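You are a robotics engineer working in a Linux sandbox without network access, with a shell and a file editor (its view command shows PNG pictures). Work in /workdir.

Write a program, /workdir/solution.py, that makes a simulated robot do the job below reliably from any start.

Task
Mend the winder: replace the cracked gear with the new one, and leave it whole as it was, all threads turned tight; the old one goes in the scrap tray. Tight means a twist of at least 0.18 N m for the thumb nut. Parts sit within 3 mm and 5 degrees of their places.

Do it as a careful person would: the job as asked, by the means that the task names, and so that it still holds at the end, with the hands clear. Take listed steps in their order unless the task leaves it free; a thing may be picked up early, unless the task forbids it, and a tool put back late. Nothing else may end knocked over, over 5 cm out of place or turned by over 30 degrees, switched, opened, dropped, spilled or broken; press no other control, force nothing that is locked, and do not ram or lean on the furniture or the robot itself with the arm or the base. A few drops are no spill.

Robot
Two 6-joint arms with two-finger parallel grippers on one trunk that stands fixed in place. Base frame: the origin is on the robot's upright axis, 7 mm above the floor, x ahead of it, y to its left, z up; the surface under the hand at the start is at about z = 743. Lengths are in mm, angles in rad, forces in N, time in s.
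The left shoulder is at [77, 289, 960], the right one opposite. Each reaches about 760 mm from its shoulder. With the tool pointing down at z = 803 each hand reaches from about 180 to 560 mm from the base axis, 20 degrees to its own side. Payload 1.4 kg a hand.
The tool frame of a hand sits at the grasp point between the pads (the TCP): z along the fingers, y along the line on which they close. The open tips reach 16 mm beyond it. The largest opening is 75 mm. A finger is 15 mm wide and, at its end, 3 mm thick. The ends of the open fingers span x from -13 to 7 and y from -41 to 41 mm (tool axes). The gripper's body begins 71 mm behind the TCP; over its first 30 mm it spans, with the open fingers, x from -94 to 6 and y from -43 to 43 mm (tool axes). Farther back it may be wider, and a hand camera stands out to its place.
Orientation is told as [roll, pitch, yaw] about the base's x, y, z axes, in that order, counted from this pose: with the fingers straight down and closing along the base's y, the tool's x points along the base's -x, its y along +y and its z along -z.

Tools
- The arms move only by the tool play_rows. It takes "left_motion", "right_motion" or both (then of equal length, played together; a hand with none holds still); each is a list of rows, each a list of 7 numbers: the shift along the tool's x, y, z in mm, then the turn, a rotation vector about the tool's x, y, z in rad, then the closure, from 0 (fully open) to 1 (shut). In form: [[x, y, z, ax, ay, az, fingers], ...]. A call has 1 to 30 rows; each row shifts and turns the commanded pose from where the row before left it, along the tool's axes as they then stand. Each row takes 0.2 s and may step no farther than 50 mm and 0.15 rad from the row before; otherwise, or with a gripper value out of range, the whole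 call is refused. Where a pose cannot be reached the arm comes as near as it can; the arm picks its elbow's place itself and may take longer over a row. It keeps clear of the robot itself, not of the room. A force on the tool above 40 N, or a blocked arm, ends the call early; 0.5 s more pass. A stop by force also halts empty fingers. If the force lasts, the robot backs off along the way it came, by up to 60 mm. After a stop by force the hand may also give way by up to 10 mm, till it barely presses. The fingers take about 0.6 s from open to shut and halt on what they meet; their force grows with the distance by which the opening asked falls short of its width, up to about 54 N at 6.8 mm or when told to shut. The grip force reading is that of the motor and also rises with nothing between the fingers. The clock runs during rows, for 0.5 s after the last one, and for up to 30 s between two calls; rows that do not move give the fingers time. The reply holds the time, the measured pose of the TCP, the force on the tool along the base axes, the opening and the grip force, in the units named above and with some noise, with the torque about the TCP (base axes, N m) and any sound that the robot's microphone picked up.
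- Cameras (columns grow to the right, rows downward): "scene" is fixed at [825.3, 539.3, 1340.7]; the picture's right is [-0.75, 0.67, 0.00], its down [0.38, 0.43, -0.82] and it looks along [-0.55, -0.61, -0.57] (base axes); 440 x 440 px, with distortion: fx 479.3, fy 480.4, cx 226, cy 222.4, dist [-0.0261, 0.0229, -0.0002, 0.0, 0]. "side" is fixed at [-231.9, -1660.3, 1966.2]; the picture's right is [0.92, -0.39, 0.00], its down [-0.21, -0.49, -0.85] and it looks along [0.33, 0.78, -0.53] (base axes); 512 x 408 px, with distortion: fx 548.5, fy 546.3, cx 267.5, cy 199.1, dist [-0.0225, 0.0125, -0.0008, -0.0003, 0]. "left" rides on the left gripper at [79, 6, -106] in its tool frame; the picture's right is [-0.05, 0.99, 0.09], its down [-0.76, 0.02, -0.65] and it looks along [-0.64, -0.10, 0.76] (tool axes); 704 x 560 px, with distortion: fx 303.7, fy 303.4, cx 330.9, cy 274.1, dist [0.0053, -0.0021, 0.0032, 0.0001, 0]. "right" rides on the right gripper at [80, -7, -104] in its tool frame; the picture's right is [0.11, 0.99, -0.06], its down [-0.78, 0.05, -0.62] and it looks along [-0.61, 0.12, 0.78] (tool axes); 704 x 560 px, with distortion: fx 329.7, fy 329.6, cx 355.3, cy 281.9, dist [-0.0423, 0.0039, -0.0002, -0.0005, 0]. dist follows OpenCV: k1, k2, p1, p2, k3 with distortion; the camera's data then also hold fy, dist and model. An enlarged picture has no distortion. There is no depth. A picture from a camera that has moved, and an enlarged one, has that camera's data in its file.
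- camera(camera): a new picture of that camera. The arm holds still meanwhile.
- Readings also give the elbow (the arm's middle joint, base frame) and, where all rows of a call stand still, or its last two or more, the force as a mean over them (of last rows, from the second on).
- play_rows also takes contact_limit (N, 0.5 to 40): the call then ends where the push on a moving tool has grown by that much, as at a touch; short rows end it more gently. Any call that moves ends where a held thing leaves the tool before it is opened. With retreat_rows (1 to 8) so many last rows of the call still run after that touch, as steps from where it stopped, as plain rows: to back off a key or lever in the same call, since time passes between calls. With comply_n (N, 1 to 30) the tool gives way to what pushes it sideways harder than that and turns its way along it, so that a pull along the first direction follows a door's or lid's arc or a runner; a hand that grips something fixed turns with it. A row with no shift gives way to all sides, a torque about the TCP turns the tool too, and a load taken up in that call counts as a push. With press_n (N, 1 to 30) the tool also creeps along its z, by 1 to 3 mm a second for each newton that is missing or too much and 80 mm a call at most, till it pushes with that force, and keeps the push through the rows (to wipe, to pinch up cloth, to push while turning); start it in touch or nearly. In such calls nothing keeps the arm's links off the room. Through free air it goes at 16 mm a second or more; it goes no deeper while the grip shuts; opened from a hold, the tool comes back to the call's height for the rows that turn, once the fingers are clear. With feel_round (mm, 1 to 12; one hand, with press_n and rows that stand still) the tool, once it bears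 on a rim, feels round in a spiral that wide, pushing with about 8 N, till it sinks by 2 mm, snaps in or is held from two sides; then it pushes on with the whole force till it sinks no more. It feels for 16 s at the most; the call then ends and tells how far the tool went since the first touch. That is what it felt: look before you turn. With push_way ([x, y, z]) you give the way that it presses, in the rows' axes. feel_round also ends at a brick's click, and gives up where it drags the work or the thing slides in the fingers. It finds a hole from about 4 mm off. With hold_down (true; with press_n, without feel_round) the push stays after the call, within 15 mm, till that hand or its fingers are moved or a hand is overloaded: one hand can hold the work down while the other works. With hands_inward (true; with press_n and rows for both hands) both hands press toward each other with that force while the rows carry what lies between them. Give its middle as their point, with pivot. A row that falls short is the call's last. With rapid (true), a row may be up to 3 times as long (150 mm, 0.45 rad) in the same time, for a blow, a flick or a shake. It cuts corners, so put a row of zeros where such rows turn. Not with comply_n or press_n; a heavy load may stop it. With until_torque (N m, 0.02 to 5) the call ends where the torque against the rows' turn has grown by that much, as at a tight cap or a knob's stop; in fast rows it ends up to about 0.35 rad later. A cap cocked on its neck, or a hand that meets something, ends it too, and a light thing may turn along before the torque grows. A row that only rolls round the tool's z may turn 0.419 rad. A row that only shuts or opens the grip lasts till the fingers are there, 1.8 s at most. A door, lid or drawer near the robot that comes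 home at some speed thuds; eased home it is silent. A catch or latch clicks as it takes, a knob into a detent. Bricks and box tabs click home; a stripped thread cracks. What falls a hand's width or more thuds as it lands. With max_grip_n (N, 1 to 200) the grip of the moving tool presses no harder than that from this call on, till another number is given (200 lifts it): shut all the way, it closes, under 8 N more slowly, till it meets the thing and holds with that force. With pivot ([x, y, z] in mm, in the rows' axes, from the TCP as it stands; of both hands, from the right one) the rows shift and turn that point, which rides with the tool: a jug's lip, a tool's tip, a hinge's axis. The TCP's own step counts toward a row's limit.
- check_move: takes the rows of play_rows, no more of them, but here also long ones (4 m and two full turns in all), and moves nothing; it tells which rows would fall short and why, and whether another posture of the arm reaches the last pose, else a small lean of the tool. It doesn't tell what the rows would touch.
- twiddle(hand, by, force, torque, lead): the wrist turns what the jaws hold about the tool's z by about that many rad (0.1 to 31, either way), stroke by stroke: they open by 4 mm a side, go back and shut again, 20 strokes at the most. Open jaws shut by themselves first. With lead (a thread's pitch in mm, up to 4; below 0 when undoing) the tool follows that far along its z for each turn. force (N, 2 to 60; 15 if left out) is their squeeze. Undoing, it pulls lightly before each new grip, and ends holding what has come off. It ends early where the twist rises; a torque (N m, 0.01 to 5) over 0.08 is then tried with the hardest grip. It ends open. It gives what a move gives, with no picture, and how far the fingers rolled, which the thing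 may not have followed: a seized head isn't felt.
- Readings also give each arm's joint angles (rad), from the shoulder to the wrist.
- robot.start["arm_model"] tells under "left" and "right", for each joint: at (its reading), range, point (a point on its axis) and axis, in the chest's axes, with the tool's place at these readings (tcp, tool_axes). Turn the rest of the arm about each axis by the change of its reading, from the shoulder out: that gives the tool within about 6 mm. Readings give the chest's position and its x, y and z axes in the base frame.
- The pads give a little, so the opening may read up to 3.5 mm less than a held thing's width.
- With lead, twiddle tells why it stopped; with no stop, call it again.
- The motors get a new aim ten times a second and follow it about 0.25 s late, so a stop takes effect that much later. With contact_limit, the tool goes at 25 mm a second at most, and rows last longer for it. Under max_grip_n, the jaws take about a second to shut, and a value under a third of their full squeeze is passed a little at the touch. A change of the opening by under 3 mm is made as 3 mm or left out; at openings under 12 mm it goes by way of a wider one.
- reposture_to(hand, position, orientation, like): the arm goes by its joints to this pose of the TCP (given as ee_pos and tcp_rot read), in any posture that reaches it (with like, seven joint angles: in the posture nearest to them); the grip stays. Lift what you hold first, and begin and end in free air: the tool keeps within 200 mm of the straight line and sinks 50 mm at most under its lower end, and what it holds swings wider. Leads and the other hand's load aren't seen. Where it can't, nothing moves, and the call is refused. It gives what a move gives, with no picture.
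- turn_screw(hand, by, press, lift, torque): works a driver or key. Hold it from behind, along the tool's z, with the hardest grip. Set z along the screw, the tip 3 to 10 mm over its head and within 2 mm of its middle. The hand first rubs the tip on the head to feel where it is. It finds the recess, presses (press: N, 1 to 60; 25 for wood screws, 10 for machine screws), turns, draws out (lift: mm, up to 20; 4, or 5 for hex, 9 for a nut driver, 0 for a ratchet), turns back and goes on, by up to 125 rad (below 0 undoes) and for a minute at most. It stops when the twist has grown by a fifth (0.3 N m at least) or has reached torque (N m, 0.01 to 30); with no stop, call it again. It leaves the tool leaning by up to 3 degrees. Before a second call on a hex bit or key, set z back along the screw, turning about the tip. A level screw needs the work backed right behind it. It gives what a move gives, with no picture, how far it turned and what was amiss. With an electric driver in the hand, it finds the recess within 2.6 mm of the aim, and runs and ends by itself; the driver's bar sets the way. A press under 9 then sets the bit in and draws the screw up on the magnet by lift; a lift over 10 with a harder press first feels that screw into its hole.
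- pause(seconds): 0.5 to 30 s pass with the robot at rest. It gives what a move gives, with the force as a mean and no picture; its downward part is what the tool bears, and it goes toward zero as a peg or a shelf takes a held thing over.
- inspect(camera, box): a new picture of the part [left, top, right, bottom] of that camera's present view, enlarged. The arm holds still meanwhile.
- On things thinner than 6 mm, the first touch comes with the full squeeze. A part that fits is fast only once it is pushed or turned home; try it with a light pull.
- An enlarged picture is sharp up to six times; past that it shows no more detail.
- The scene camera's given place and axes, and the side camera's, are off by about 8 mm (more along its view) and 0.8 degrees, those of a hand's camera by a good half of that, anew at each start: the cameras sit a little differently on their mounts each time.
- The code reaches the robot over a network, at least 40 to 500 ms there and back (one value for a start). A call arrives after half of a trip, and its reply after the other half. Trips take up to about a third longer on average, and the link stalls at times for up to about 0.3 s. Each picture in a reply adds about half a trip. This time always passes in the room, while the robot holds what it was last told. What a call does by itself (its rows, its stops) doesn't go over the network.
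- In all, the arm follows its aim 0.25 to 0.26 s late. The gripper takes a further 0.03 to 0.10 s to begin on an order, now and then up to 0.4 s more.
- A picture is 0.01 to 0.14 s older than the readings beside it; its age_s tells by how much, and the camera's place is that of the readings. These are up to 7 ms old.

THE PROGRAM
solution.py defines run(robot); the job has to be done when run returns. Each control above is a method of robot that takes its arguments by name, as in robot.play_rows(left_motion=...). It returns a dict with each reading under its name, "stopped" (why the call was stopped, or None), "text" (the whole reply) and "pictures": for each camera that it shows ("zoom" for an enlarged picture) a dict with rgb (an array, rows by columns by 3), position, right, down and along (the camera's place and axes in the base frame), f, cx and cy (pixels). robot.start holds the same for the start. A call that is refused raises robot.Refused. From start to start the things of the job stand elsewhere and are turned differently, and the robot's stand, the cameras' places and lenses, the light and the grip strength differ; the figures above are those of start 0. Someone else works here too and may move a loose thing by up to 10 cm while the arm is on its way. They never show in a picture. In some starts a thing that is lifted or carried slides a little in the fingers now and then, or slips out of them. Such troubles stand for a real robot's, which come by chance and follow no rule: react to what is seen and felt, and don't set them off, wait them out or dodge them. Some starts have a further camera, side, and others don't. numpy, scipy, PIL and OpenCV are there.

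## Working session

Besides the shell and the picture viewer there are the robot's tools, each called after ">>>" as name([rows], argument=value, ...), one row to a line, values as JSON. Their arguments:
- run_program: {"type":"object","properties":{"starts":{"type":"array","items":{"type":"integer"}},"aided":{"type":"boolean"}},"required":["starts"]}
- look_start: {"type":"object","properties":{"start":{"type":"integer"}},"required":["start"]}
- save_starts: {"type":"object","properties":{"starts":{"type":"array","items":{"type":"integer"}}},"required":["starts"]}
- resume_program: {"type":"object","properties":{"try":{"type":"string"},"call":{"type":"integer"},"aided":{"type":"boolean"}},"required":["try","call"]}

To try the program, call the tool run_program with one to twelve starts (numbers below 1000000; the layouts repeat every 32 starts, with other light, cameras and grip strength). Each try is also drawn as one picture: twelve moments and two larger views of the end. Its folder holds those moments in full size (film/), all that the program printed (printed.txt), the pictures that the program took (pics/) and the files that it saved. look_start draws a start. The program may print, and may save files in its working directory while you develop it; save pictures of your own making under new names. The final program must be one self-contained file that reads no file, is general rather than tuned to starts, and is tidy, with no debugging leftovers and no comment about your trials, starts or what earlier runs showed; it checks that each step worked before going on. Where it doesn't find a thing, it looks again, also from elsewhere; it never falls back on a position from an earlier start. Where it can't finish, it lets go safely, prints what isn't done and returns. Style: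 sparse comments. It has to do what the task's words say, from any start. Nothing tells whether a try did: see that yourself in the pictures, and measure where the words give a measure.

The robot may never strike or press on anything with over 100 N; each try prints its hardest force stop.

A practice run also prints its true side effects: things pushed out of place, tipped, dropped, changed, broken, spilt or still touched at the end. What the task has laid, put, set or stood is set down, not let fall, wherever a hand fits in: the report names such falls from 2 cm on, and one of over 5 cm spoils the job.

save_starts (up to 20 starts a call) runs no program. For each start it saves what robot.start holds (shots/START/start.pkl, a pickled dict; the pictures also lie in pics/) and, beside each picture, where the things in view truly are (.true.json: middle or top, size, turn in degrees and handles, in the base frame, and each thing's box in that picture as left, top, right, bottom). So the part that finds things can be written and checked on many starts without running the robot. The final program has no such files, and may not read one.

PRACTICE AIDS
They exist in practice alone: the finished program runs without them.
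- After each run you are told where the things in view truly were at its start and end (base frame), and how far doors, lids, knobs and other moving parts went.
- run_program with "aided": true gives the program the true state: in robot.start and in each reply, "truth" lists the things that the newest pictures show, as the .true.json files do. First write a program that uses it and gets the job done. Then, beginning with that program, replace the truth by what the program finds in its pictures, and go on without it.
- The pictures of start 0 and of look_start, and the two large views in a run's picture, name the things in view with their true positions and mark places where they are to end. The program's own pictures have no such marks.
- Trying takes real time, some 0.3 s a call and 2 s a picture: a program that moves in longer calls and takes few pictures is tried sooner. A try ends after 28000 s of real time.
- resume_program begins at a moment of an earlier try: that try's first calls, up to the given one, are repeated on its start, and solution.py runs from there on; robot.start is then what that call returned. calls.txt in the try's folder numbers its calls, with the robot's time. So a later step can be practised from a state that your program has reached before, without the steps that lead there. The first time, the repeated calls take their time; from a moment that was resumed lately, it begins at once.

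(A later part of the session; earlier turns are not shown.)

```bash
cd /workdir && cat src/job.py
```

```text
PITCH = 1.25
GRIP = 40
TIGHT = 0.18


class Job(Search):
    def watch(self, hand, thing):
        point = apply(thing.pose, (0, 0, min(thing.high[2] / 2, 25)))
        if self.look(hand, thing, point) or self.look(hand, thing, point, 2 * thing.radius + 30, 20):
            return
        if thing is hand.held:
            self.spot_in_hand(hand)
            raise Mishap(f"the {thing.name} slid in the fingers")
        raise Mishap(f"the {thing.name} isn't seen", None if thing.seated else thing)

    def reach_for(self, hand, thing, grasp, *onward):
        def hover():
            self.use(hand)
            hand.closure = 1 - thing.jaws.opening / 75
            self.travel(hand, thing.pose @ grasp, True)

        hover()
        self.take_stock(thing.middle, *onward)
        hover()
        self.travel(hand, thing.pose @ grasp)
        self.close_in(hand, thing, grasp)

    def close_in(self, hand, thing, grasp, slack=1.5):
        planned, learnt = thing.pose, (hand.friction, hand.bias)
        for k in range(6):
            self.watch(hand, thing)
            if np.linalg.norm(gap(thing.pose, planned)[:2]) > 9:
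                raise Mishap(f"the {thing.name} isn't quite where it was")
            miss = gap(hand.pose, thing.pose @ grasp)
            log("reach miss", miss * DEG)
            if max(np.linalg.norm(miss[:2]), abs(miss[2])) < slack + 0.15 * k * k:
                return
            hand.settle(thing.pose @ grasp, max(miss[2], 12), learn=True)
        hand.friction, hand.bias = learnt
        hand.balked.append(thing.pose @ grasp)
        raise Mishap(f"the fingers don't get round the {thing.name}")

    def grasp(self, hand, thing, force):
        if not -5 < hand.shut(force) - thing.jaws.width < 4:
            hand.open(thing.jaws.opening)
            hand.balked.append(hand.pose)
            raise Mishap(f"the fingers missed the {thing.name}")

    def take(self, hand, thing):
        hand.held, hand.grip, thing.seated = thing, inv(hand.pose) @ thing.pose, False

    def lift(self, hand, height):
        thing, start, goal = hand.held, hand.pose, at(z=height) @ hand.pose
        may_jam = thing is self.bridge and not thing.askew and thing.pose[2, 3] > self.table + 25
        for pull in (0, 4, 10, 18, 26):
            hand.glide(goal, 4, pull=pull)
            log("lift", pull, gap(goal, hand.pose) * DEG)
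            if may_jam and not (self.look(hand, thing) and tilt_of(thing.pose) < 0.11):
                break
            if gap(goal, hand.pose)[2] < 12:
                return
        hand.glide(start, 4)
        hand.balked.append(start)
        self.release(hand)
        raise Mishap(f"the {thing.name} doesn't come free")

    def pick(self, thing, plan):
        thing.jaws = plan.jaws
        self.reach_for(plan.hand, thing, plan.grasp, plan.goal[:3, 3])
        self.grasp(plan.hand, thing, GRIP)
        self.take(plan.hand, thing)
        self.lift(plan.hand, 18 + thing.depth * (thing.bottom(thing.pose) > self.table + 15))
        self.watch(plan.hand, thing)
        if thing is self.new and not thing.fallen:
            self.square_up(plan.hand, thing)
            self.take(plan.hand, thing)

    def release(self, hand):
        thing, hand.held = hand.held, None
        hand.relax()
        hand.open(thing.jaws.opening)

    def set_down(self, hand, goal):
        thing = hand.held
        self.travel(hand, goal @ inv(hand.grip))
        self.watch(hand, thing)
        bare, self.bare = self.bare, self.bare & (Terrain([thing], 0, 4).grid == 0)
        for push in (5, 9):
            hand.settle(at(z=1) @ goal @ inv(hand.grip), gap(thing.pose, goal)[2], push=push)
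            log("set down", gap(thing.pose, goal) * DEG)
            self.watch(hand, thing)
            if gap(thing.pose, goal)[2] < push - 1:
                break
        else:
            raise Mishap(f"something is in the way of the {thing.name}")
        self.bare = bare
        self.release(hand)
        thing.pose = at(*thing.pose[:2, 3], thing.bottom(thing.pose), yaw_of(thing.pose))
        thing.askew = thing.fallen = False
        if tilt_of(goal) > thing.steady:
            thing.pose, thing.askew, thing.fallen = goal, True, True
        self.travel(hand, hand.pose)
        self.watch(hand, thing)
        if thing is self.cone and not thing.fallen:
            self.square_up(hand, thing)

    def scrap(self, hand, goal):
        was = self.tray.pose
        self.travel(hand, at(z=90) @ goal @ inv(hand.grip))
        if not self.look(hand, self.tray, reach=20):
            self.find(self.tray)
        shift = gap(self.tray.pose, was)[:3]
        if np.linalg.norm(shift) > 30:
            raise Mishap("the scrap tray has been moved")
        self.set_down(hand, at(*shift) @ goal)

    def seat_near(self, thing, T):
        if thing is self.nut:
            return at(*(self.base.pose @ thing.seat)[:3, 3], yaw_of(T))
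        return min(self.seats(thing), key=lambda seat: abs(yaw_of(inv(seat) @ T)))

    def line_up(self, hand, goal, height):
        """Comes down to this height over the seat until the held part arrives true. Returns the tool's aim."""
        thing, free = hand.held, height > hand.held.depth
        for k in range(6 if free else 3):
            target = at(z=height) @ self.seat_near(thing, goal)
            hand.settle(target @ inv(hand.grip), 12 if free else 3, learn=free)
            self.watch(hand, thing)
            target = at(z=height) @ self.seat_near(thing, goal)
            miss = gap(thing.pose, target)
            log("line up", miss * DEG, (hand.friction * 1e3).round(), (hand.bias * 1e3).round())
            if np.linalg.norm(miss * (1, 1, 0.2, 20, 20, max(thing.high[0], 20) * bool(thing.period))) < 0.8 + 0.1 * k:
                break
        return target @ inv(hand.grip)

    def started(self, hand, goal):
        thing = hand.held
        hand.loosen(thing.middle, 0.3, 0.002)
        self.watch(hand, thing)
        miss = gap(thing.pose, self.seat_near(thing, goal))
        log("START ON", thing.name, miss * DEG, hand.reading("ft_force"))
        sunk, aside = (0.3, 1.6) if thing is self.nut else (3, 2)
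        return miss[2] < thing.depth - sunk and np.linalg.norm(miss[:2]) < aside

    def start_on(self, hand, goal):
        """Gets the held part started on its shaft, feeling round for it if it lands beside."""
        thing = hand.held
        for _ in range(3):
            self.travel(hand, self.seat_near(thing, goal) @ inv(hand.grip))
            self.watch(hand, thing)
            aim = self.line_up(hand, goal, thing.depth + 3)
            hand.settle(aim, 12, min(14, thing.depth + 2))
            if self.started(hand, goal):
                return
            hand.feel_round(at(z=-4) @ aim, 9, 3)
            if self.started(hand, goal):
                return
        raise Mishap(f"the {thing.name} doesn't go on")

    def push_home(self, hand, goal):
        thing = hand.held
        for push, turn in ((0, 0), (2, 0.04), (2, -0.04), (4, 0.1), (4, -0.1), (15, 0)):
            seat = self.seat_near(thing, goal)
            if turn:
                turn *= 0.2 if thing is self.bridge else 1
                hand.feel_round(seat @ at(z=gap(thing.pose, seat)[2] - 2, yaw=turn) @ inv(hand.grip), 7, push)
            hand.glide(seat @ at(z=-5, yaw=turn) @ inv(hand.grip), 3, pull=-push)
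            hand.loosen(thing.middle, 0.3 + push / 4, 0.002 + push / 400)
            self.watch(hand, thing)
            log("push home", push, turn, gap(thing.pose, seat) * DEG, hand.reading("ft_force"))
            if gap(thing.pose, seat)[2] < 1.5:
                return
        self.lift(hand, thing.depth + 18 - gap(thing.pose, seat)[2])
        raise Mishap(f"the {thing.name} doesn't go home")

    def turn(self, hand, thing, angle, pace=0.13, pitch=PITCH, **how):
        """Takes the hand round a part's shaft, along the thread. Tells whether it went all the way."""
        start, axis = hand.pose, apply(self.base.pose, thing.seat[:3, 3])
        step = np.array([0, 0, pitch / (2 * np.pi), 0, 0, 1])
        angles = np.linspace(0, angle, int(abs(angle) / pace) + 2)[1:]
        done = hand.follow([nudge(start, a * step, axis) for a in angles], **how)
        log("turn", round(angle, 2), done, gap(hand.pose, start)[:3], round(yaw_of(hand.pose @ inv(start)), 3), hand.reading("ft_torque"), hand.reading("ft_force"))
        hand.loosen(axis, 0.3, 0.003)
        return done

    def reset_gears(self, hand):
        """Turns the gears back, by the cone, to how they stood; a little beyond it takes up the square's play."""
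        back = wrap(yaw_of(inv(self.cone.pose) @ self.base.pose), np.pi / 2)
        if abs(back) > 0.04:
            for angle in (back + 0.04 * np.sign(back), -0.04 * np.sign(back)):
                self.turn(hand, self.cone, angle, 0.02, 0)
                self.watch(hand, self.cone)

    def fit(self, hand, goal):
        thing = hand.held
        self.start_on(hand, goal)
        if thing is self.new:
            self.line_up(hand, goal, 13)
        self.push_home(hand, goal)
        if thing is self.cone:
            self.reset_gears(hand)
        self.release(hand)
        self.travel(hand, hand.pose)
        thing.pose, thing.askew = self.seat_near(thing, goal), False
        seen = self.look(hand, thing) or self.look(hand, thing, radius=2 * thing.radius + 30)
        seat = self.seat_near(thing, goal)
        miss = gap(thing.pose, seat)
        log("FITTED", thing.name, miss * DEG)
        if not seen or miss[2] > 2.2 or np.linalg.norm(miss[:3]) > 4:
            thing.askew = True
            raise Mishap(f"the {thing.name} doesn't sit right", None if seen else thing)
        thing.pose, thing.seated = at(*seat[:3, 3], yaw_of(thing.pose)), True

    def move(self, thing, plan):
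        if plan.hand.held is not thing:
            self.pick(thing, plan)
        self.set_down(plan.hand, plan.goal)

    def parking(self, thing):
        """A plan to stand the thing on the table; what is held already may be let go at a slight tilt."""
        tilts = [(0, 0), *circle(0.25, n=8)] if self.holder(thing) else [(0, 0)]
        return next((p for tilt in tilts for p in self.spots(thing, stance=pose(rot([*tilt, 0])))), None)

    def park(self, thing):
        for _ in range(5):
            plan = self.parking(thing)
            if plan:
                return self.move(thing, plan)
            self.make_room(thing, [])
        raise Trouble(f"there is no room for the {thing.name}")

    def set_upright(self, thing):
        """Tips a fallen part up as far as the hand can, or else lays it so that it can."""
        for _ in range(4):
            tilt, R = tilt_of(thing.pose), thing.pose[:3, :3]
            rests = [*np.arange(0, min(tilt, thing.steady), 0.18), min(tilt, 1.95)]
            turns = [pose(rot(unit(np.cross(R[:, 2], (0, 0, 1))) * (tilt - rest)) @ R) for rest in rests]
            plans = [p for T in turns for p in islice(self.spots(thing, stance=T), 1)]
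            plan = min(plans, key=lambda p: p.cost + 8 * tilt_of(p.goal), default=None)
            log("upright", tilt, plan and (tilt_of(plan.goal), tilt_of(plan.grasp @ pose(DOWN))))
            if plan:
                self.move(thing, plan)
            else:
                self.make_room(thing, [])
            if not thing.fallen:
                return
        raise Trouble(f"the {thing.name} can't be stood up")

    def make_room(self, thing, goals):
        """Looks for more bare table, or else stands elsewhere the part that is most in the way of this one."""
        def ways(other):
            with self.without(other):
                return bool(self.in_one_go(thing, goals)), bool(self.parking(thing)), len(self.holds(thing))

        area = self.bare.sum()
        if not any(hand.held for hand in self.hands):
            self.look_round()
        if self.bare.sum() > area + 1000:
            return
        other = thing if self.holder(thing) else max([thing, *filter(self.stands, self.parts)], key=ways)
        plan = self.parking(other)
        if not plan:
            raise Trouble(f"there is no room to move the {thing.name}")
        self.move(other, plan)

    def bring(self, thing, goals, put):
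        """Takes the thing to one of the goals, by way of the table if no one grasp serves."""
        for _ in range(8):
            plan, last = self.next_leg(thing, goals)
            if not plan:
                self.make_room(thing, goals)
            elif not last:
                self.move(thing, plan)
            elif plan.hand.held is thing:
                return put(plan.hand, plan.goal)
            else:
                self.pick(thing, plan)
        raise Trouble(f"the {thing.name} doesn't get within reach of its place")

    def fetch_new(self):
        """Brings the new gear nearer if the arm needs so long a lane to it that the parts would find no room."""
        if min(np.linalg.norm((self.new.middle - hand.chain.foot)[:2]) for hand in self.hands) > 615:
            for plan in islice(self.spots(self.new, self.base.middle), 1):
                self.move(self.new, plan)

    def take_off(self, thing):
        if thing is self.nut and thing.seated:
            self.unscrew()
        if not self.stands(thing):
            self.park(thing)

    def scrap_old(self):
        if not self.scrapped():
            self.bring(self.old, self.tray_spots(), self.scrap)
        if not self.scrapped():
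            raise Mishap("the cracked gear isn't in the tray")

    def read_turn(self, thing):
        hand = next(self.lookouts(thing.middle))
        self.look(hand, self.base, thing.middle, 90)
        self.square_up(hand, thing)
        log("TURN OF", thing.name, rel_str(self, thing))
        return yaw_of(inv(self.base.pose) @ thing.pose)

    def turn_back(self):
        """Turns the crank back if it has been knocked round. Tells whether it stands as it did at first."""
        crank = self.crank
        for _ in range(6):
            back = -self.read_turn(crank)
            if abs(back) < 0.08:
                return True
            plans, angle = self.holds(crank), 0
            for further in np.linspace(back / 8, back, 8):
                if not (left := self.options(crank, crank.pose @ at(yaw=further), plans)):
                    break
                plans, angle = left, further
            if not angle:
                break
            _, hand, grasp, crank.jaws, goal = plans[0]
            self.reach_for(hand, crank, grasp)
            self.grasp(hand, crank, GRIP)
            self.turn(hand, crank, angle, 0.05, 0)
            crank.pose = goal
            hand.open(crank.jaws.opening)
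        return False

    def refit(self, thing, hub=None):
        if hub:
            if self.holder(thing):
                self.park(thing)
            if self.crank.seated:
                self.turn_back()
            self.read_turn(hub)
        self.bring(thing, self.seats(thing), self.fit)

    def nut_height(self):
        return gap(self.nut.pose, self.base.pose @ self.nut.seat)[2]

    def wind_back(self, hand, grasp, end):
        """Opens and goes back round the nut for a new stroke."""
        hand.open(46)
        if hand.adrift:
            hand.regain_aim()
        here = inv(self.nut.pose) @ hand.pose @ inv(grasp)
        if np.linalg.norm(here[:2, 3]) < 15 and here[2, 3] > -3:
            self.turn(hand, self.nut, end - yaw_of(here), 0.14, 0, pull=0.5)
        else:
            self.travel(hand, self.nut.pose @ at(yaw=end) @ grasp)
        self.close_in(hand, self.nut, at(yaw=end) @ grasp, 2.2)

    def comes_off(self, hand):
        """Tries the held thumb nut with a light pull."""
        start, height = hand.pose, self.nut_height()
        hand.glide(at(z=13) @ start, 4)
        self.watch(hand, self.nut)
        log("pull", gap(hand.pose, start) * DEG, height, self.nut_height())
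        off = self.nut_height() > height + 3
        hand.glide(at(z=26 * off) @ start, 4)
        return off

    def unscrew(self):
        nut = self.nut
        hand, grasp, low, high = self.stroke()
        log("stroke", hand.side, low, high, tilt_of(grasp @ pose(DOWN)))
        rise = PITCH * (high - low) / (2 * np.pi)
        self.reach_for(hand, nut, at(yaw=low) @ grasp)
        for risen in np.arange(rise, 14, rise):
            self.grasp(hand, nut, GRIP)
            self.turn(hand, nut, high - low)
            nut.pose = on_stud = nut.pose @ at(z=rise)
            if max(risen, self.nut_height()) > 6.5:
                self.take(hand, nut)
                try:
                    nut.seated = not self.comes_off(hand)
                except Mishap:
                    nut.seated = self.nut_height() < 11
                if not nut.seated:
                    return self.watch(hand, nut)
                hand.held, nut.pose = None, on_stud
            self.wind_back(hand, grasp, low)
        raise Trouble("the thumb nut doesn't come off")

    def start_nut(self, hand, _):
        nut = self.nut
        _, grasp, low, high = self.stroke()
        hand.grip = inv(grasp)
        self.start_on(hand, self.base.pose @ nut.seat @ at(yaw=high))
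        self.turn(hand, nut, low - high, pull=-2)
        try:
            if (not self.started(hand, nut.pose) or self.nut_height() > 7.3) and self.comes_off(hand):
                raise Mishap("the thumb nut doesn't take the thread")
        finally:
            if hand.held and self.nut_height() < 12:
                self.release(hand)

    def twist(self, hand, steps, press=0.0, limit=np.inf):
        """Turns the hand on round the stud in small steps, up to a limit of the twist. Returns the twist."""
        start, axis, twists = hand.pose, self.nut.pose[:3, 3], [0.0]
        while len(twists) <= steps and np.mean(twists[-3:]) < limit:
            goal = nudge(start, np.r_[0, 0, 0, 0, 0, -0.015 * len(twists)], axis)
            hand.play([hand.joints(goal) + hand.lead(0, -press)] * 3)
            twists.append(hand.reading("ft_torque")[2])
        log("TWIST", np.array(twists), round(yaw_of(hand.pose @ inv(start)), 3), gap(hand.pose, start)[:3], hand.reading("ft_force"))
        return np.mean(twists[-3:])

    def tighten(self, hand):
        """Tells whether the twist, less the empty hand's, got well past the mark. The press keeps the winder still."""
        idle = max(self.twist(hand, 8), 0.05)
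        self.grasp(hand, self.nut, 200)
        twist = self.twist(hand, 30, 10, idle + 1.9 * TIGHT) - idle
        hand.relax()
        hand.loosen(self.nut.middle, 1, 0.03)
        return twist > 1.4 * TIGHT

    def screw_on(self):
        nut = self.nut
        if self.holder(nut) or np.linalg.norm(gap(nut.pose, self.base.pose @ nut.seat)[:2]) > 5:
            self.bring(nut, self.seats(nut), self.start_nut)
        nut.pose, nut.seated, nut.askew = self.base.pose @ nut.seat @ at(z=self.nut_height()), True, False
        hand, grasp, low, high = self.stroke()
        self.reach_for(hand, nut, at(yaw=high) @ grasp)
        for _ in range(int(70 / (high - low)) + 3):
            self.grasp(hand, nut, 10)
            snug = not self.turn(hand, nut, low - high, pull=-1, until_torque=0.1)
            self.wind_back(hand, grasp, np.clip(0.3, low + 0.3, high) if snug else high)
            log("NUT HEIGHT", self.nut_height())
            if snug:
                tight = self.nut_height() < 2.5 and self.tighten(hand)
                self.wind_back(hand, grasp, high)
                if tight:
                    return
        raise Trouble("the thumb nut doesn't come tight")

    def check_all(self):
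        self.take_stock(self.tray.middle)
        self.scrap_old()
        if not self.turn_back():
            raise Trouble("the crank can't be turned back")
        for thing in (self.nut, self.bridge, self.crank, self.cone):
            eyes = chain((h for h in self.hands if self.in_sight(h, thing)), self.lookouts(self.base.middle))
            if not any(self.look(hand, thing) for hand in eyes):
                raise Trouble(f"the {thing.name} isn't seen in its place")

    def clear_hands(self):
        for hand in self.hands:
            if hand.held:
                self.park(hand.held)
            elif hand.closure == 1:
                hand.relax()
                hand.open(hand.reading("width") + 20)
        for hand in self.hands:
            self.rest(hand)

    def let_go(self):
        """Lowers what a hand still holds until it rests on something, and opens."""
        for hand in self.hands:
            if hand.held:
                hand.glide(at(z=self.table - 5 - hand.held.pose[2, 3]) @ hand.pose, contact_limit=12)
                self.release(hand)
                hand.glide(at(z=90) @ hand.pose)

    def persist(self, step, *things):
        for tries_left in range(6, -1, -1):
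            try:
                for thing in self.things:
                    if thing.lost:
                        self.find(thing)
                for thing in self.parts:
                    if thing.fallen and not (thing is self.old and self.scrapped()):
                        self.set_upright(thing)
                return step(*things)
            except (Mishap, self.robot.Refused) as mishap:
                log("MISHAP", mishap)
                if not tries_left:
                    raise Trouble(mishap) from mishap

    def steps(self):
        return [("find the winder", self.survey),
                ("fetch the new gear", self.fetch_new),
                ("take off the cone", self.take_off, self.cone),
                ("take off the crank", self.take_off, self.crank),
                ("take off the thumb nut", self.take_off, self.nut),
                ("take off the bridge", self.take_off, self.bridge),
                ("put the cracked gear in the scrap tray", self.scrap_old),
                ("fit the new gear", self.refit, self.new),
                ("put back the bridge", self.refit, self.bridge),
                ("screw on the thumb nut", self.screw_on),
                ("put back the crank", self.refit, self.crank, self.wheel),
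                ("put back the cone", self.refit, self.cone, self.new),
                ("check the work", self.check_all),
                ("take the hands clear", self.clear_hands)]


def run(robot):
    job = Job(robot)
    steps = job.steps()
    for k, (_, *step) in enumerate(steps):
        try:
            job.persist(*step)
        except Exception as trouble:
            print(f"Stopped because {trouble}. Not done: {', '.join(name for name, *_ in steps[k:-1])}.")
            for way_out in (job.clear_hands, job.let_go):
                with suppress(Exception):
                    way_out()
            return
    print("The winder is mended and the cracked gear lies in the scrap tray.")
```

```bash
cd /workdir && cat lg.sh sum.sh build.sh; ls -d */ | head -20; ls -d runs/*039* 2>/dev/null || find . -maxdepth 2 -name '039*'; ./lg.sh 39 55 285 340 | head -120
```

```text
#!/bin/bash
# lg.sh run start from to [pattern]
grep -v LEARN /workdir/runs/$(printf %03d $1)_start$2/log.txt | awk -F'[][]' -v a=$3 -v b=$4 '$2>=a && $2<=b' | grep -E "${5:-.}" | sed -E 's/W [0-9.]+ \[[^]]*\] //; s/(M [0-9.]+) \[[^]]*\]/\1/; s/^(.*line up \[[^]]*\]).*/\1/' | cut -c1-170
#!/bin/bash
# sum.sh run : one short report per start
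for d in /workdir/runs/$(printf %03d $1)_*; do echo "== $(basename $d): $(grep CHECKPOINT $d/log.txt | tail -1 | cut -c1-80)"; grep -E "MISHAP|ALL DONE|upright" $d/log.txt | cut -c1-120 | head -${2:-8}; grep FAILED $d/log.txt | tail -c 130; done
#!/bin/bash
# build.sh            -> final program (log lines stripped);  build.sh exp/x.py -> dev build with that run()
cd /workdir/src
cat geo.py kin.py mesh.py view.py shapes.py hand.py things.py sight.py plan.py search.py job.py > ../solution.py
cd ..
if [ -n "$1" ]; then cat src/dev.py "$@" >> solution.py; else sed -i -E '/^ +log\(/d' solution.py; fi
python3 -m py_compile solution.py && wc -l solution.py
__pycache__/
exp/
old/
pics/
runs/
shots/
src/
start0/
runs/039_start212
runs/039_start28
runs/039_start54
runs/039_start55
runs/039_start56
runs/039_start57
runs/039_start58
runs/039_start59
runs/039_start60
runs/039_start61
runs/039_start62
runs/039_start63
[285] LOOK right cracked gear True M 0.54 [-247.5 45.6 5.7] y36.2 t0.3 TRUE [-247 48 4] y36 t0
[289] LOOK right cracked gear True M 0.53 [-247.8 45. 5.8] y36.2 t0.2 TRUE [-247 48 4] y36 t0
[289] CHECKPOINT put the cracked gear in the scrap tray 851 785.7
[292] LOOK right new gear True M 0.67 [167.5 30.8 0.9] y-5.2 t0.1 TRUE [168 30 0] y-5 t0
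[294] LOOK right bridge True M 0.88 [261.2 -30.8 -1. ] y7.5 t0.5 TRUE [259 -31 0] y8 t0
[296] LOOK right cone True M 0.79 [261.2 91.7 0.3] y-14.4 t0.1 TRUE [259 91 0] y-15 t0
[299] LOOK right new gear True M 0.70 [169. 30.1 0.7] y-5.4 t0.2 TRUE [168 30 0] y-5 t0
[299] reach miss [-0.66 -0.64 32.2 0.2 -0.21 0.15]
[302] LOOK right new gear True M 0.67 [167.8 30.7 0.7] y-5.1 t0.0 TRUE [168 30 0] y-5 t0
[302] reach miss [-0.91 -1.84 -0.99 0.06 -0.24 -0.44]
[305] LOOK right new gear True M 0.66 [169.2 30.4 0.8] y-5.3 t0.0 TRUE [168 30 0] y-5 t0
[305] reach miss [-0.4 0.14 0.28 -0.42 -0.09 0.16]
[307] lift 0 [1.49 0.49 3.25 0.05 -0.46 -0.06]
[308] LOOK right new gear True M 0.67 [167.6 28.8 15.1] y-5.2 t0.6 TRUE [167 29 14] y-5 t1
[309] square [0.71 0.31 0.26 0.32 0.32 0.25 0.24]
[310] SLIP 833.6
[310] TEXT play_rows ['heard: thud', 'stopped in row 16 (right hand): the held thing left the tool; the commanded pose is now the measured one']
[310] MISHAP the new gear slipped from the fingers
[311] TEXT play_rows ['heard: thud']
[314] LOOK right winder True [0. 0. 0.] y0.0 t0.0 TRUE [403 -47 760] y-49 t0
[315] REC new gear False [53. -0. 10.] M 0.17 896
[317] REC new gear False [159. -36. -0.] M 0.15 901
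[318] REC new gear False [-161. 12. -0.] M 0.15 905
[319] REC new gear False [80. 0. 0.] M 0.16 909
[320] REC new gear False [0. 0. 0.] M 0.15 914
[321] REC new gear False [60. 85. 0.] M 0.13 918
[322] REC new gear False [-80. 0. 0.] M 0.17 922
[323] REC new gear False [-60. 85. 0.] M 0.07 926
[325] REC new gear False [-248. 46. 1.] M 0.16 933
[329] LOOK left winder True [0. 0. 0.] y0.0 t0.0 TRUE [403 -47 760] y-49 t0
[330] REC new gear False [53. -0. 10.] M 0.12 948
[332] REC new gear False [70. 180. -0.] M 0.21 953
[333] REC new gear False [154. 190. -0.] M 0.20 956
[334] REC new gear False [208. 210. -0.] M 0.17 959
[336] REC new gear False [127. 246. -0.] M 0.13 965
[338] REC new gear False [187. 245. -0.] M 0.11 969
[339] REC new gear False [80. 0. 0.] M 0.18 974
[340] REC new gear False [0. 0. 0.] M 0.13 978
```

```bash
cd /workdir && cat src/search.py
```

```text
def grid(xs, ys):
    return [at(x, y) for x in xs for y in ys]


def spun(poses, step, span=2 * np.pi):
    return [T @ at(yaw=a) for T in poses for a in np.linspace(0, span, int(np.ceil(span / step)), endpoint=False)]


def attitudes(count=130):
    return [at(yaw=2.4 * k) @ pose(rot([0, np.arccos(1 - (2 * k + 1) / count), 0])) for k in range(count)]


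def ground(view, P):
    """Log colours at these points of the camera's frame, and which of them are in sight."""
    uv = view.project(P).astype(np.float32)
    free = cv2.remap(view.free, uv[..., 0], uv[..., 1], cv2.INTER_LINEAR)
    return np.log(view.colours(uv) + 20), (free > 0.99) & (P[..., 2] > 50)


def clutter(view, eye, table):
    """Which cells of the table are in sight, and on which something seems to lie."""
    colours, seen = ground(view, apply(eye, Terrain.points(table)))
    contrast = cv2.morphologyEx(colours, cv2.MORPH_GRADIENT, np.ones((3, 3))).max(2)
    return seen, cv2.morphologyEx((seen & (contrast > 0.16)).astype(np.uint8), cv2.MORPH_CLOSE, np.ones((9, 9))) > 0


class Search(Planner):
    """Finds the winder, the free table, and things that aren't where they were."""

    def stand_over(self, hand, point, height=200, back=130, turn=0.0, reach=500):
        self.use(hand)
        x, y, _ = point - hand.chain.foot
        swing, out = np.arctan2(y, x), np.clip(np.hypot(x, y) - back, 210, reach)
        p = apply(at(*hand.chain.foot[:2], point[2] + height, swing), (out, 0, 0))
        self.travel(hand, tool(p, swing + turn, 0.05), True)

    def get_sight(self, hand, point, radius):
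        P = apply(inv(hand.camera), point + np.c_[circle(radius, n=8), np.zeros(8)])
        if np.any(np.abs(P[:, :2]) > P[:, 2:] * (1.0, 0.8)) or P[:, 2].mean() > 380:
            height = max(150, 1.9 * radius)
            self.stand_over(hand, point, height, height - 120)

    def lookouts(self, *points):
        for stand in ((150, 20, 0), (190, 120, 0.7), (190, 120, -0.7), (170, -50, 0)):
            for rank in range(2):
                for point in points:
                    hands = [h for h in self.hands if h.held] or self.hands
                    for hand in sorted(hands, key=lambda h: np.linalg.norm(point - h.chain.foot))[rank:rank + 1]:
                        if rank == 0 or np.linalg.norm((point - hand.chain.foot)[:2]) < 600:
                            self.stand_over(hand, point, *stand)
                            yield hand

    def spot_winder(self, hand):
        view, was = hand.picture(), self.base.pose
        view.blank(self.hiders(hand, *[t for t in self.things if t is not hand.held]))
        places = [at(z=self.table) @ T for T in grid(range(280, 660, 110), range(-390, 400, 130))]
        for T in self.scan(hand, view, winder_sketch(), spun(places, 0.14), 75, 2, keep=8):
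            self.move_winder(T)
            score, shift, *_ = self.match_winder(hand, view, self.base.middle, np.r_[[20] * 3, [0.05] * 3])
            T = hand.camera @ shift @ inv(hand.camera) @ T
            if was is None:
                T = nudge(T, np.r_[0, 0, 0, np.cross(T[:3, 2], (0, 0, 1))], apply(hand.pose, hand.chain.wrist))
            self.move_winder(at(*T[:2, 3], (T if was is None else was)[2, 3], yaw_of(T)))
            if score > FAIR and self.look(hand, self.base):
                return True
        self.move_winder(was)
        return False

    def square_up(self, hand, thing):
        """Finds how a part is turned about its axis, by a gear's square, the cone's slit or the crank's ends."""
        count, play = {self.cone: (25, 0.1), self.crank: (100, 0.05), self.wheel: (20, 0.005)}.get(thing, (7, 0.005))
        view, eye = hand.picture(thing.middle, min(thing.radius, 60)), inv(hand.camera)
        slack = [0.5, 0.5, 0.5, 0.005, 0.005, play]
        guesses = [Guess(thing.shape[2:], eye @ thing.pose @ at(yaw=turn), slack, about=(0, 0, 28))
                   for turn in wrap(np.arange(count) * thing.period / count, thing.period)]
        for guess in guesses:
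            refine(view, [guess], eye[:3, :3], self.hiders(hand, thing), reaches=(8, 4))
        best = max(guesses, key=lambda g: g.score)
        log("square", np.array([g.score for g in guesses]))
        if best.score > GOOD:
            thing.pose = thing.pose @ at(yaw=yaw_of(inv(eye @ thing.pose) @ best.pose))

    def spot_in_hand(self, hand):
        """Finds a part that has slid far in the fingers."""
        thing, pad = hand.held, apply(hand.pose, (0, 0, 10))
        view = hand.picture(thing.middle - (0, 0, 10), thing.radius + 35)
        slid = [nudge(at(z=-down) @ thing.pose, np.r_[0, 0, 0, turn * hand.pose[:3, 1]], pad)
                for down in np.arange(0, thing.high[2] / 2, 7) for turn in np.arange(-6, 7) * 0.12]
        score, T = self.match(hand, view, thing, slid, 15, 0.3)
        log("IN HAND", score, gap(T, thing.pose) * DEG)
        if score > FAIR and np.linalg.norm(apply(T @ inv(thing.pose), pad) - pad) < 60:
            thing.pose, hand.grip = T, inv(hand.pose) @ T

    def ways_to_lie(self, thing, place):
        """Groups of poses that the thing may have about this place."""
        span = {self.old: np.pi / 7, self.new: np.pi / 7, self.nut: 0.1}.get(thing, thing.period)
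        wide = (-45, 0, 45) if thing.large else (0,)
        on_winder = thing.askew and np.all(np.abs(apply(inv(self.base.pose), place)[:2]) < (170, 120))
        places = [at(*place[:2], self.table) @ T for T in grid(wide, wide)]
        yield spun([at(z=z) @ T for T in places for z in ((0, 20, 40) if on_winder else (0,))], 0.14, span)
        if thing is self.bridge:
            rolls = [pose(rot([roll, 0, 0])) for roll in (-1, -0.5, 0.5, 1, np.pi / 2)]
            groups = [[R @ roll for R in spun([at()], 0.14)] for roll in rolls]
        else:
            groups = [spun(attitudes(), 0.35, 0.1 if thing is self.cone else span)]
        middles = [at(z=z) @ T for T in places for z in ((18, 42) if on_winder else (18,))]
        for turns in groups * thing.askew:
            yield [T @ R @ at(*-thing.centre) for T in middles for R in turns]

    def best_match(self, hand, view, thing, groups, reach, unseen):
        return max((self.match(hand, view, thing, starts, reach, unseen) for starts in groups), key=lambda fit: fit[0])

    def recognise(self, hand, thing, place):
        self.get_sight(hand, place, 0)
        view, was = hand.picture(place, thing.radius + 55), thing.pose
        view.blank(self.hiders(hand, thing, *[t for t in self.things if thing.askew and (t.seated or t is self.tray)]))
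        score, T = self.best_match(hand, view, thing, self.ways_to_lie(thing, place), 35 if thing.large else 65, 0.3)
        if score > FAIR:
            thing.pose = T
            self.get_sight(hand, thing.middle, thing.radius)
            view = hand.picture(thing.middle, thing.radius + 25)
            # The bridge looks much the same end for end, and shifted along itself.
            likes = spun([T @ at(x) for x in range(-56, 57, 28)], np.pi) if thing is self.bridge else [T]
            score, thing.pose = self.best_match(hand, view, thing, [[T] for T in likes], 25, 0.0)
            log("recognise", thing.name, round(score, 2), self.colour_fits(hand, view, thing), rel_str(self, thing))
            needed = SURE if thing.large or not self.in_sight(hand, thing) else GOOD
            if score > needed and self.colour_fits(hand, view, thing):
                self.size_up(hand, thing)
                return True
        thing.pose = was
        return False

    def colour_fits(self, hand, view, thing):
        """Tells like shapes apart: the scrap tray is bare steel, not green, and the cracked gear has yellowed."""
        T = inv(hand.camera) @ thing.pose
        if thing is self.tray:
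            red, green, _ = view.colours(view.project(apply(T, [0.7 * thing.points])))[0].T
            return np.quantile((green - red) / (green + red + 20), 0.8) < 0.06
        yellowed = view.warmth().colours(view.project(apply(T, [[thing.centre]]))).mean() > 170
        return thing not in (self.old, self.new) or yellowed == (thing is self.old)

    def size_up(self, hand, thing):
        """Notes how a thing lies that has just been found."""
        if thing.askew and tilt_of(thing.pose) < 0.15 and abs(thing.pose[2, 3] - self.table) < 8:
            self.level(hand, thing)
        thing.fallen = bool(thing.askew and tilt_of(thing.pose) > (0.6 if thing.neck else 0.1))
        if thing in (self.new, self.cone) and not thing.askew:
            self.square_up(hand, thing)

    def level(self, hand, thing):
        """Takes the thing as standing flat on the table, if that fits the picture."""
        found, eye = thing.pose, hand.camera[:3, 3]
        ray = found[:3, 3] - eye
        thing.pose, thing.askew = at(*eye + ray * (self.table - eye[2]) / ray[2], yaw_of(found)), False
        if thing is self.bridge and tilt_of(found) > 0.04 or not self.look(hand, thing):
            thing.pose, thing.askew = found, True

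    def sweep(self, hand, thing, view):
        """Takes a close look at what lies unexplained on the table, the nearest first."""
        near = (self.base if thing.pose is None else thing).middle
        view = copy(view)
        view.blank(self.hiders(hand, thing))
        spots = Terrain.points(self.table)[clutter(view, inv(hand.camera), self.table)[1] & self.top]
        reach = np.min([np.linalg.norm((spots - h.chain.foot)[:, :2], axis=1) for h in self.hands], 0)
        spots = spots[(np.linalg.norm(spots - near, axis=1) < 420) & (reach < 700)]
        for _ in range(5):
            close = []
            while len(spots) and np.sum(close) < thing.radius * 2.5:
                spots = np.delete(spots, np.flatnonzero(close), 0)
                first = spots[np.argsort(np.linalg.norm(spots - near, axis=1))[:1]]
                close = np.linalg.norm(spots - first, axis=1) < min(2 * thing.radius, 130)
            if not len(spots):
                break
            if self.recognise(hand, thing, spots[close].mean(0)):
                return True
            spots = spots[~close]
        return False

    def rummage(self, hand, thing):
        """Looks below where a part was last, then on the table, then on the winder and in the tray."""
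        nooks = apply(self.base.pose, [(-80, 0, 0), (0, 0, 0), (80, 0, 0), (-60, 85, 0), (60, 85, 0)])
        nooks = sorted([*nooks, self.tray.pose[:3, 3]], key=lambda p: np.linalg.norm(p - thing.middle))
        return (self.recognise(hand, thing, np.r_[thing.middle[:2], self.table + 10])
                or self.sweep(hand, thing, hand.picture())
                or any(self.recognise(hand, thing, place) for place in nooks))

    def find(self, thing):
        known = thing.pose is not None
        sides = apply(self.base.pose, [(230, 30, 0), (-230, 30, 0)])
        for k, hand in enumerate(self.lookouts(*([np.r_[thing.middle[:2], self.table]] if known else sides))):
            thing.askew |= k > 1 and thing in self.parts and known
            if thing is self.base:
                found = self.look(hand, thing) or self.spot_winder(hand)
            elif thing.askew:
                self.look(hand, self.base)
                found = self.rummage(hand, thing)
            else:
                self.look(hand, self.base)
                found = known and self.look(hand, thing, reach=20) or self.sweep(hand, thing, hand.picture())
            if found:
                thing.lost = False
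                return
        raise Trouble(f"the {thing.name} can't be found")

    def take_stock(self, *points):
        """Makes sure that nobody has moved the loose things round these points."""
        for thing in filter(self.stands, [self.tray, *self.parts]):
            if np.linalg.norm((points - thing.middle)[:, :2], axis=1).min() < 150 + thing.radius:
                was, hands = thing.pose, sorted(self.hands, key=lambda h: np.linalg.norm(h.pose[:3, 3] - thing.middle))
                eyes = chain((h for h in hands if self.in_sight(h, thing)), islice(self.lookouts(thing.middle), 1))
                seen = any(self.look(hand, thing, reach=20) for hand in eyes)
                thing.pose = was
                if not seen:
                    raise Mishap(f"the {thing.name} isn't where it was", thing)

    def overview(self, hand):
        """Adds a whole picture to what is known of the table and of the leaflet that stands on it."""
        view = hand.picture()
        view.blank(self.hiders(hand, self.leaflet))
        self.overviews.append((view, inv(hand.camera)))
        self.place_leaflet(*self.overviews[-1])
        self.map_table()
        return view

    def place_leaflet(self, view, eye):
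        """Takes the pose behind the winder at whose rim the overviews so far step up most to white."""
        self.sheets = self.sheets or [self.base.pose @ at(y=150, yaw=a) for a in np.arange(-0.5, 0.5, 0.02)]
        places = np.array([(x, y, 0) for x in range(-170, 171, 5) for y in range(-90, 101, 4)])
        P, votes = places[:, None] + np.r_[leaflet_rim(-5), leaflet_rim(5)], []
        for T in self.sheets:
            colours, seen = ground(view, apply(eye @ T, P))
            step = np.subtract(*np.hsplit(colours.min(2), 2)) * np.logical_and(*np.hsplit(seen, 2))
            votes.append(np.clip(step / 0.2, -1, 1).sum(1))
        self.votes = self.votes + np.array(votes)
        turn, place = np.unravel_index(self.votes.argmax(), self.votes.shape)
        if self.votes.max() > 25:
            self.leaflet.pose = self.sheets[turn] @ at(*places[place])

    def table_edge(self):
        """The line nearest to the winder along which the colour steps in all overviews, as a frame."""
        y, x = np.mgrid[-60:-330:-2, -400:401:8]
        frames = [self.base.pose @ at(yaw=a) for a in np.arange(-0.6, 0.6, 0.009)]
        votes = 0
        for view, eye in self.overviews:
            lines = []
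            for T in frames:
                colours, seen = ground(view, apply(eye @ T, np.dstack([x, y, 0 * x])))
                seen = seen[4:] & seen[:-4]
                steps = np.clip(colours[4:] - colours[:-4], -0.12, 0.12) * seen[..., None]
                lines.append(np.linalg.norm(steps.sum(1), axis=1) / (seen.sum(1) + 25))
            votes = votes + cv2.dilate(np.array(lines), np.ones((3, 3)))
        first = np.argmax(votes.max(0) >= 0.75 * votes.max())
        votes[:, first + 4:] = 0
        turn, row = np.unravel_index(votes.argmax(), votes.shape)
        return frames[turn] @ at(y=y[row + 2, 0])

    def map_table(self):
        cells = Terrain.points(self.table)
        self.top = apply(inv(self.table_edge()), cells)[..., 1] > 8
        # Known things are kept clear by their shapes; their edges and shadows don't count as clutter.
        bare = Terrain(self.known(self.leaflet, *[hand.held for hand in self.hands]), 0, 14).grid > 0
        for view, eye in self.overviews:
            seen, busy = clutter(view, eye, self.table)
            bare |= cv2.erode((seen & ~busy).astype(np.uint8), np.ones((5, 5))) > 0
        labels = cv2.connectedComponents((bare & self.top).astype(np.uint8), connectivity=4)[1]
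        beside = np.all(np.abs(apply(inv(self.base.pose), cells)[..., :2]) < (150, 90), 2)
        self.bare = np.isin(labels, labels[beside & (labels > 0)])

    def survey(self):
        for hand in self.hands:
            self.check_mount(hand)
            hand.open(3)
        if not any(self.spot_winder(hand) for hand in chain(self.hands, self.first_lookouts())):
            raise Trouble("the winder can't be found")
        for hand in self.hands:
            if self.look(hand, self.base):
                self.overview(hand)
        for hand, side in zip(self.hands, (-1, 1)):
            self.stand_over(hand, apply(self.base.pose, (side * 170, 20, 0)), back=90, reach=440)
            hand.feel_friction()
            self.look(hand, self.base)
            view = self.overview(hand)
            for thing in (self.tray, self.new):
                thing.lost = thing.pose is None and not self.sweep(hand, thing, view)
        self.look_round()

    def look_round(self):
        for hand, side in zip(self.hands[::-1], (1, -1)):
            self.stand_over(hand, apply(self.base.pose, (side * 230, 20, 0)), 170, 40, -0.6 * side)
            self.look(hand, self.base)
            self.overview(hand)

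    def first_lookouts(self):
        for ahead, turn in ((60, 0.5), (0, -1.0), (50, 0.5)):
            for hand in self.hands:
                self.travel(hand, nudge(hand.pose, np.array([ahead, 0, 0, 0, 0, turn])))
                yield hand
```

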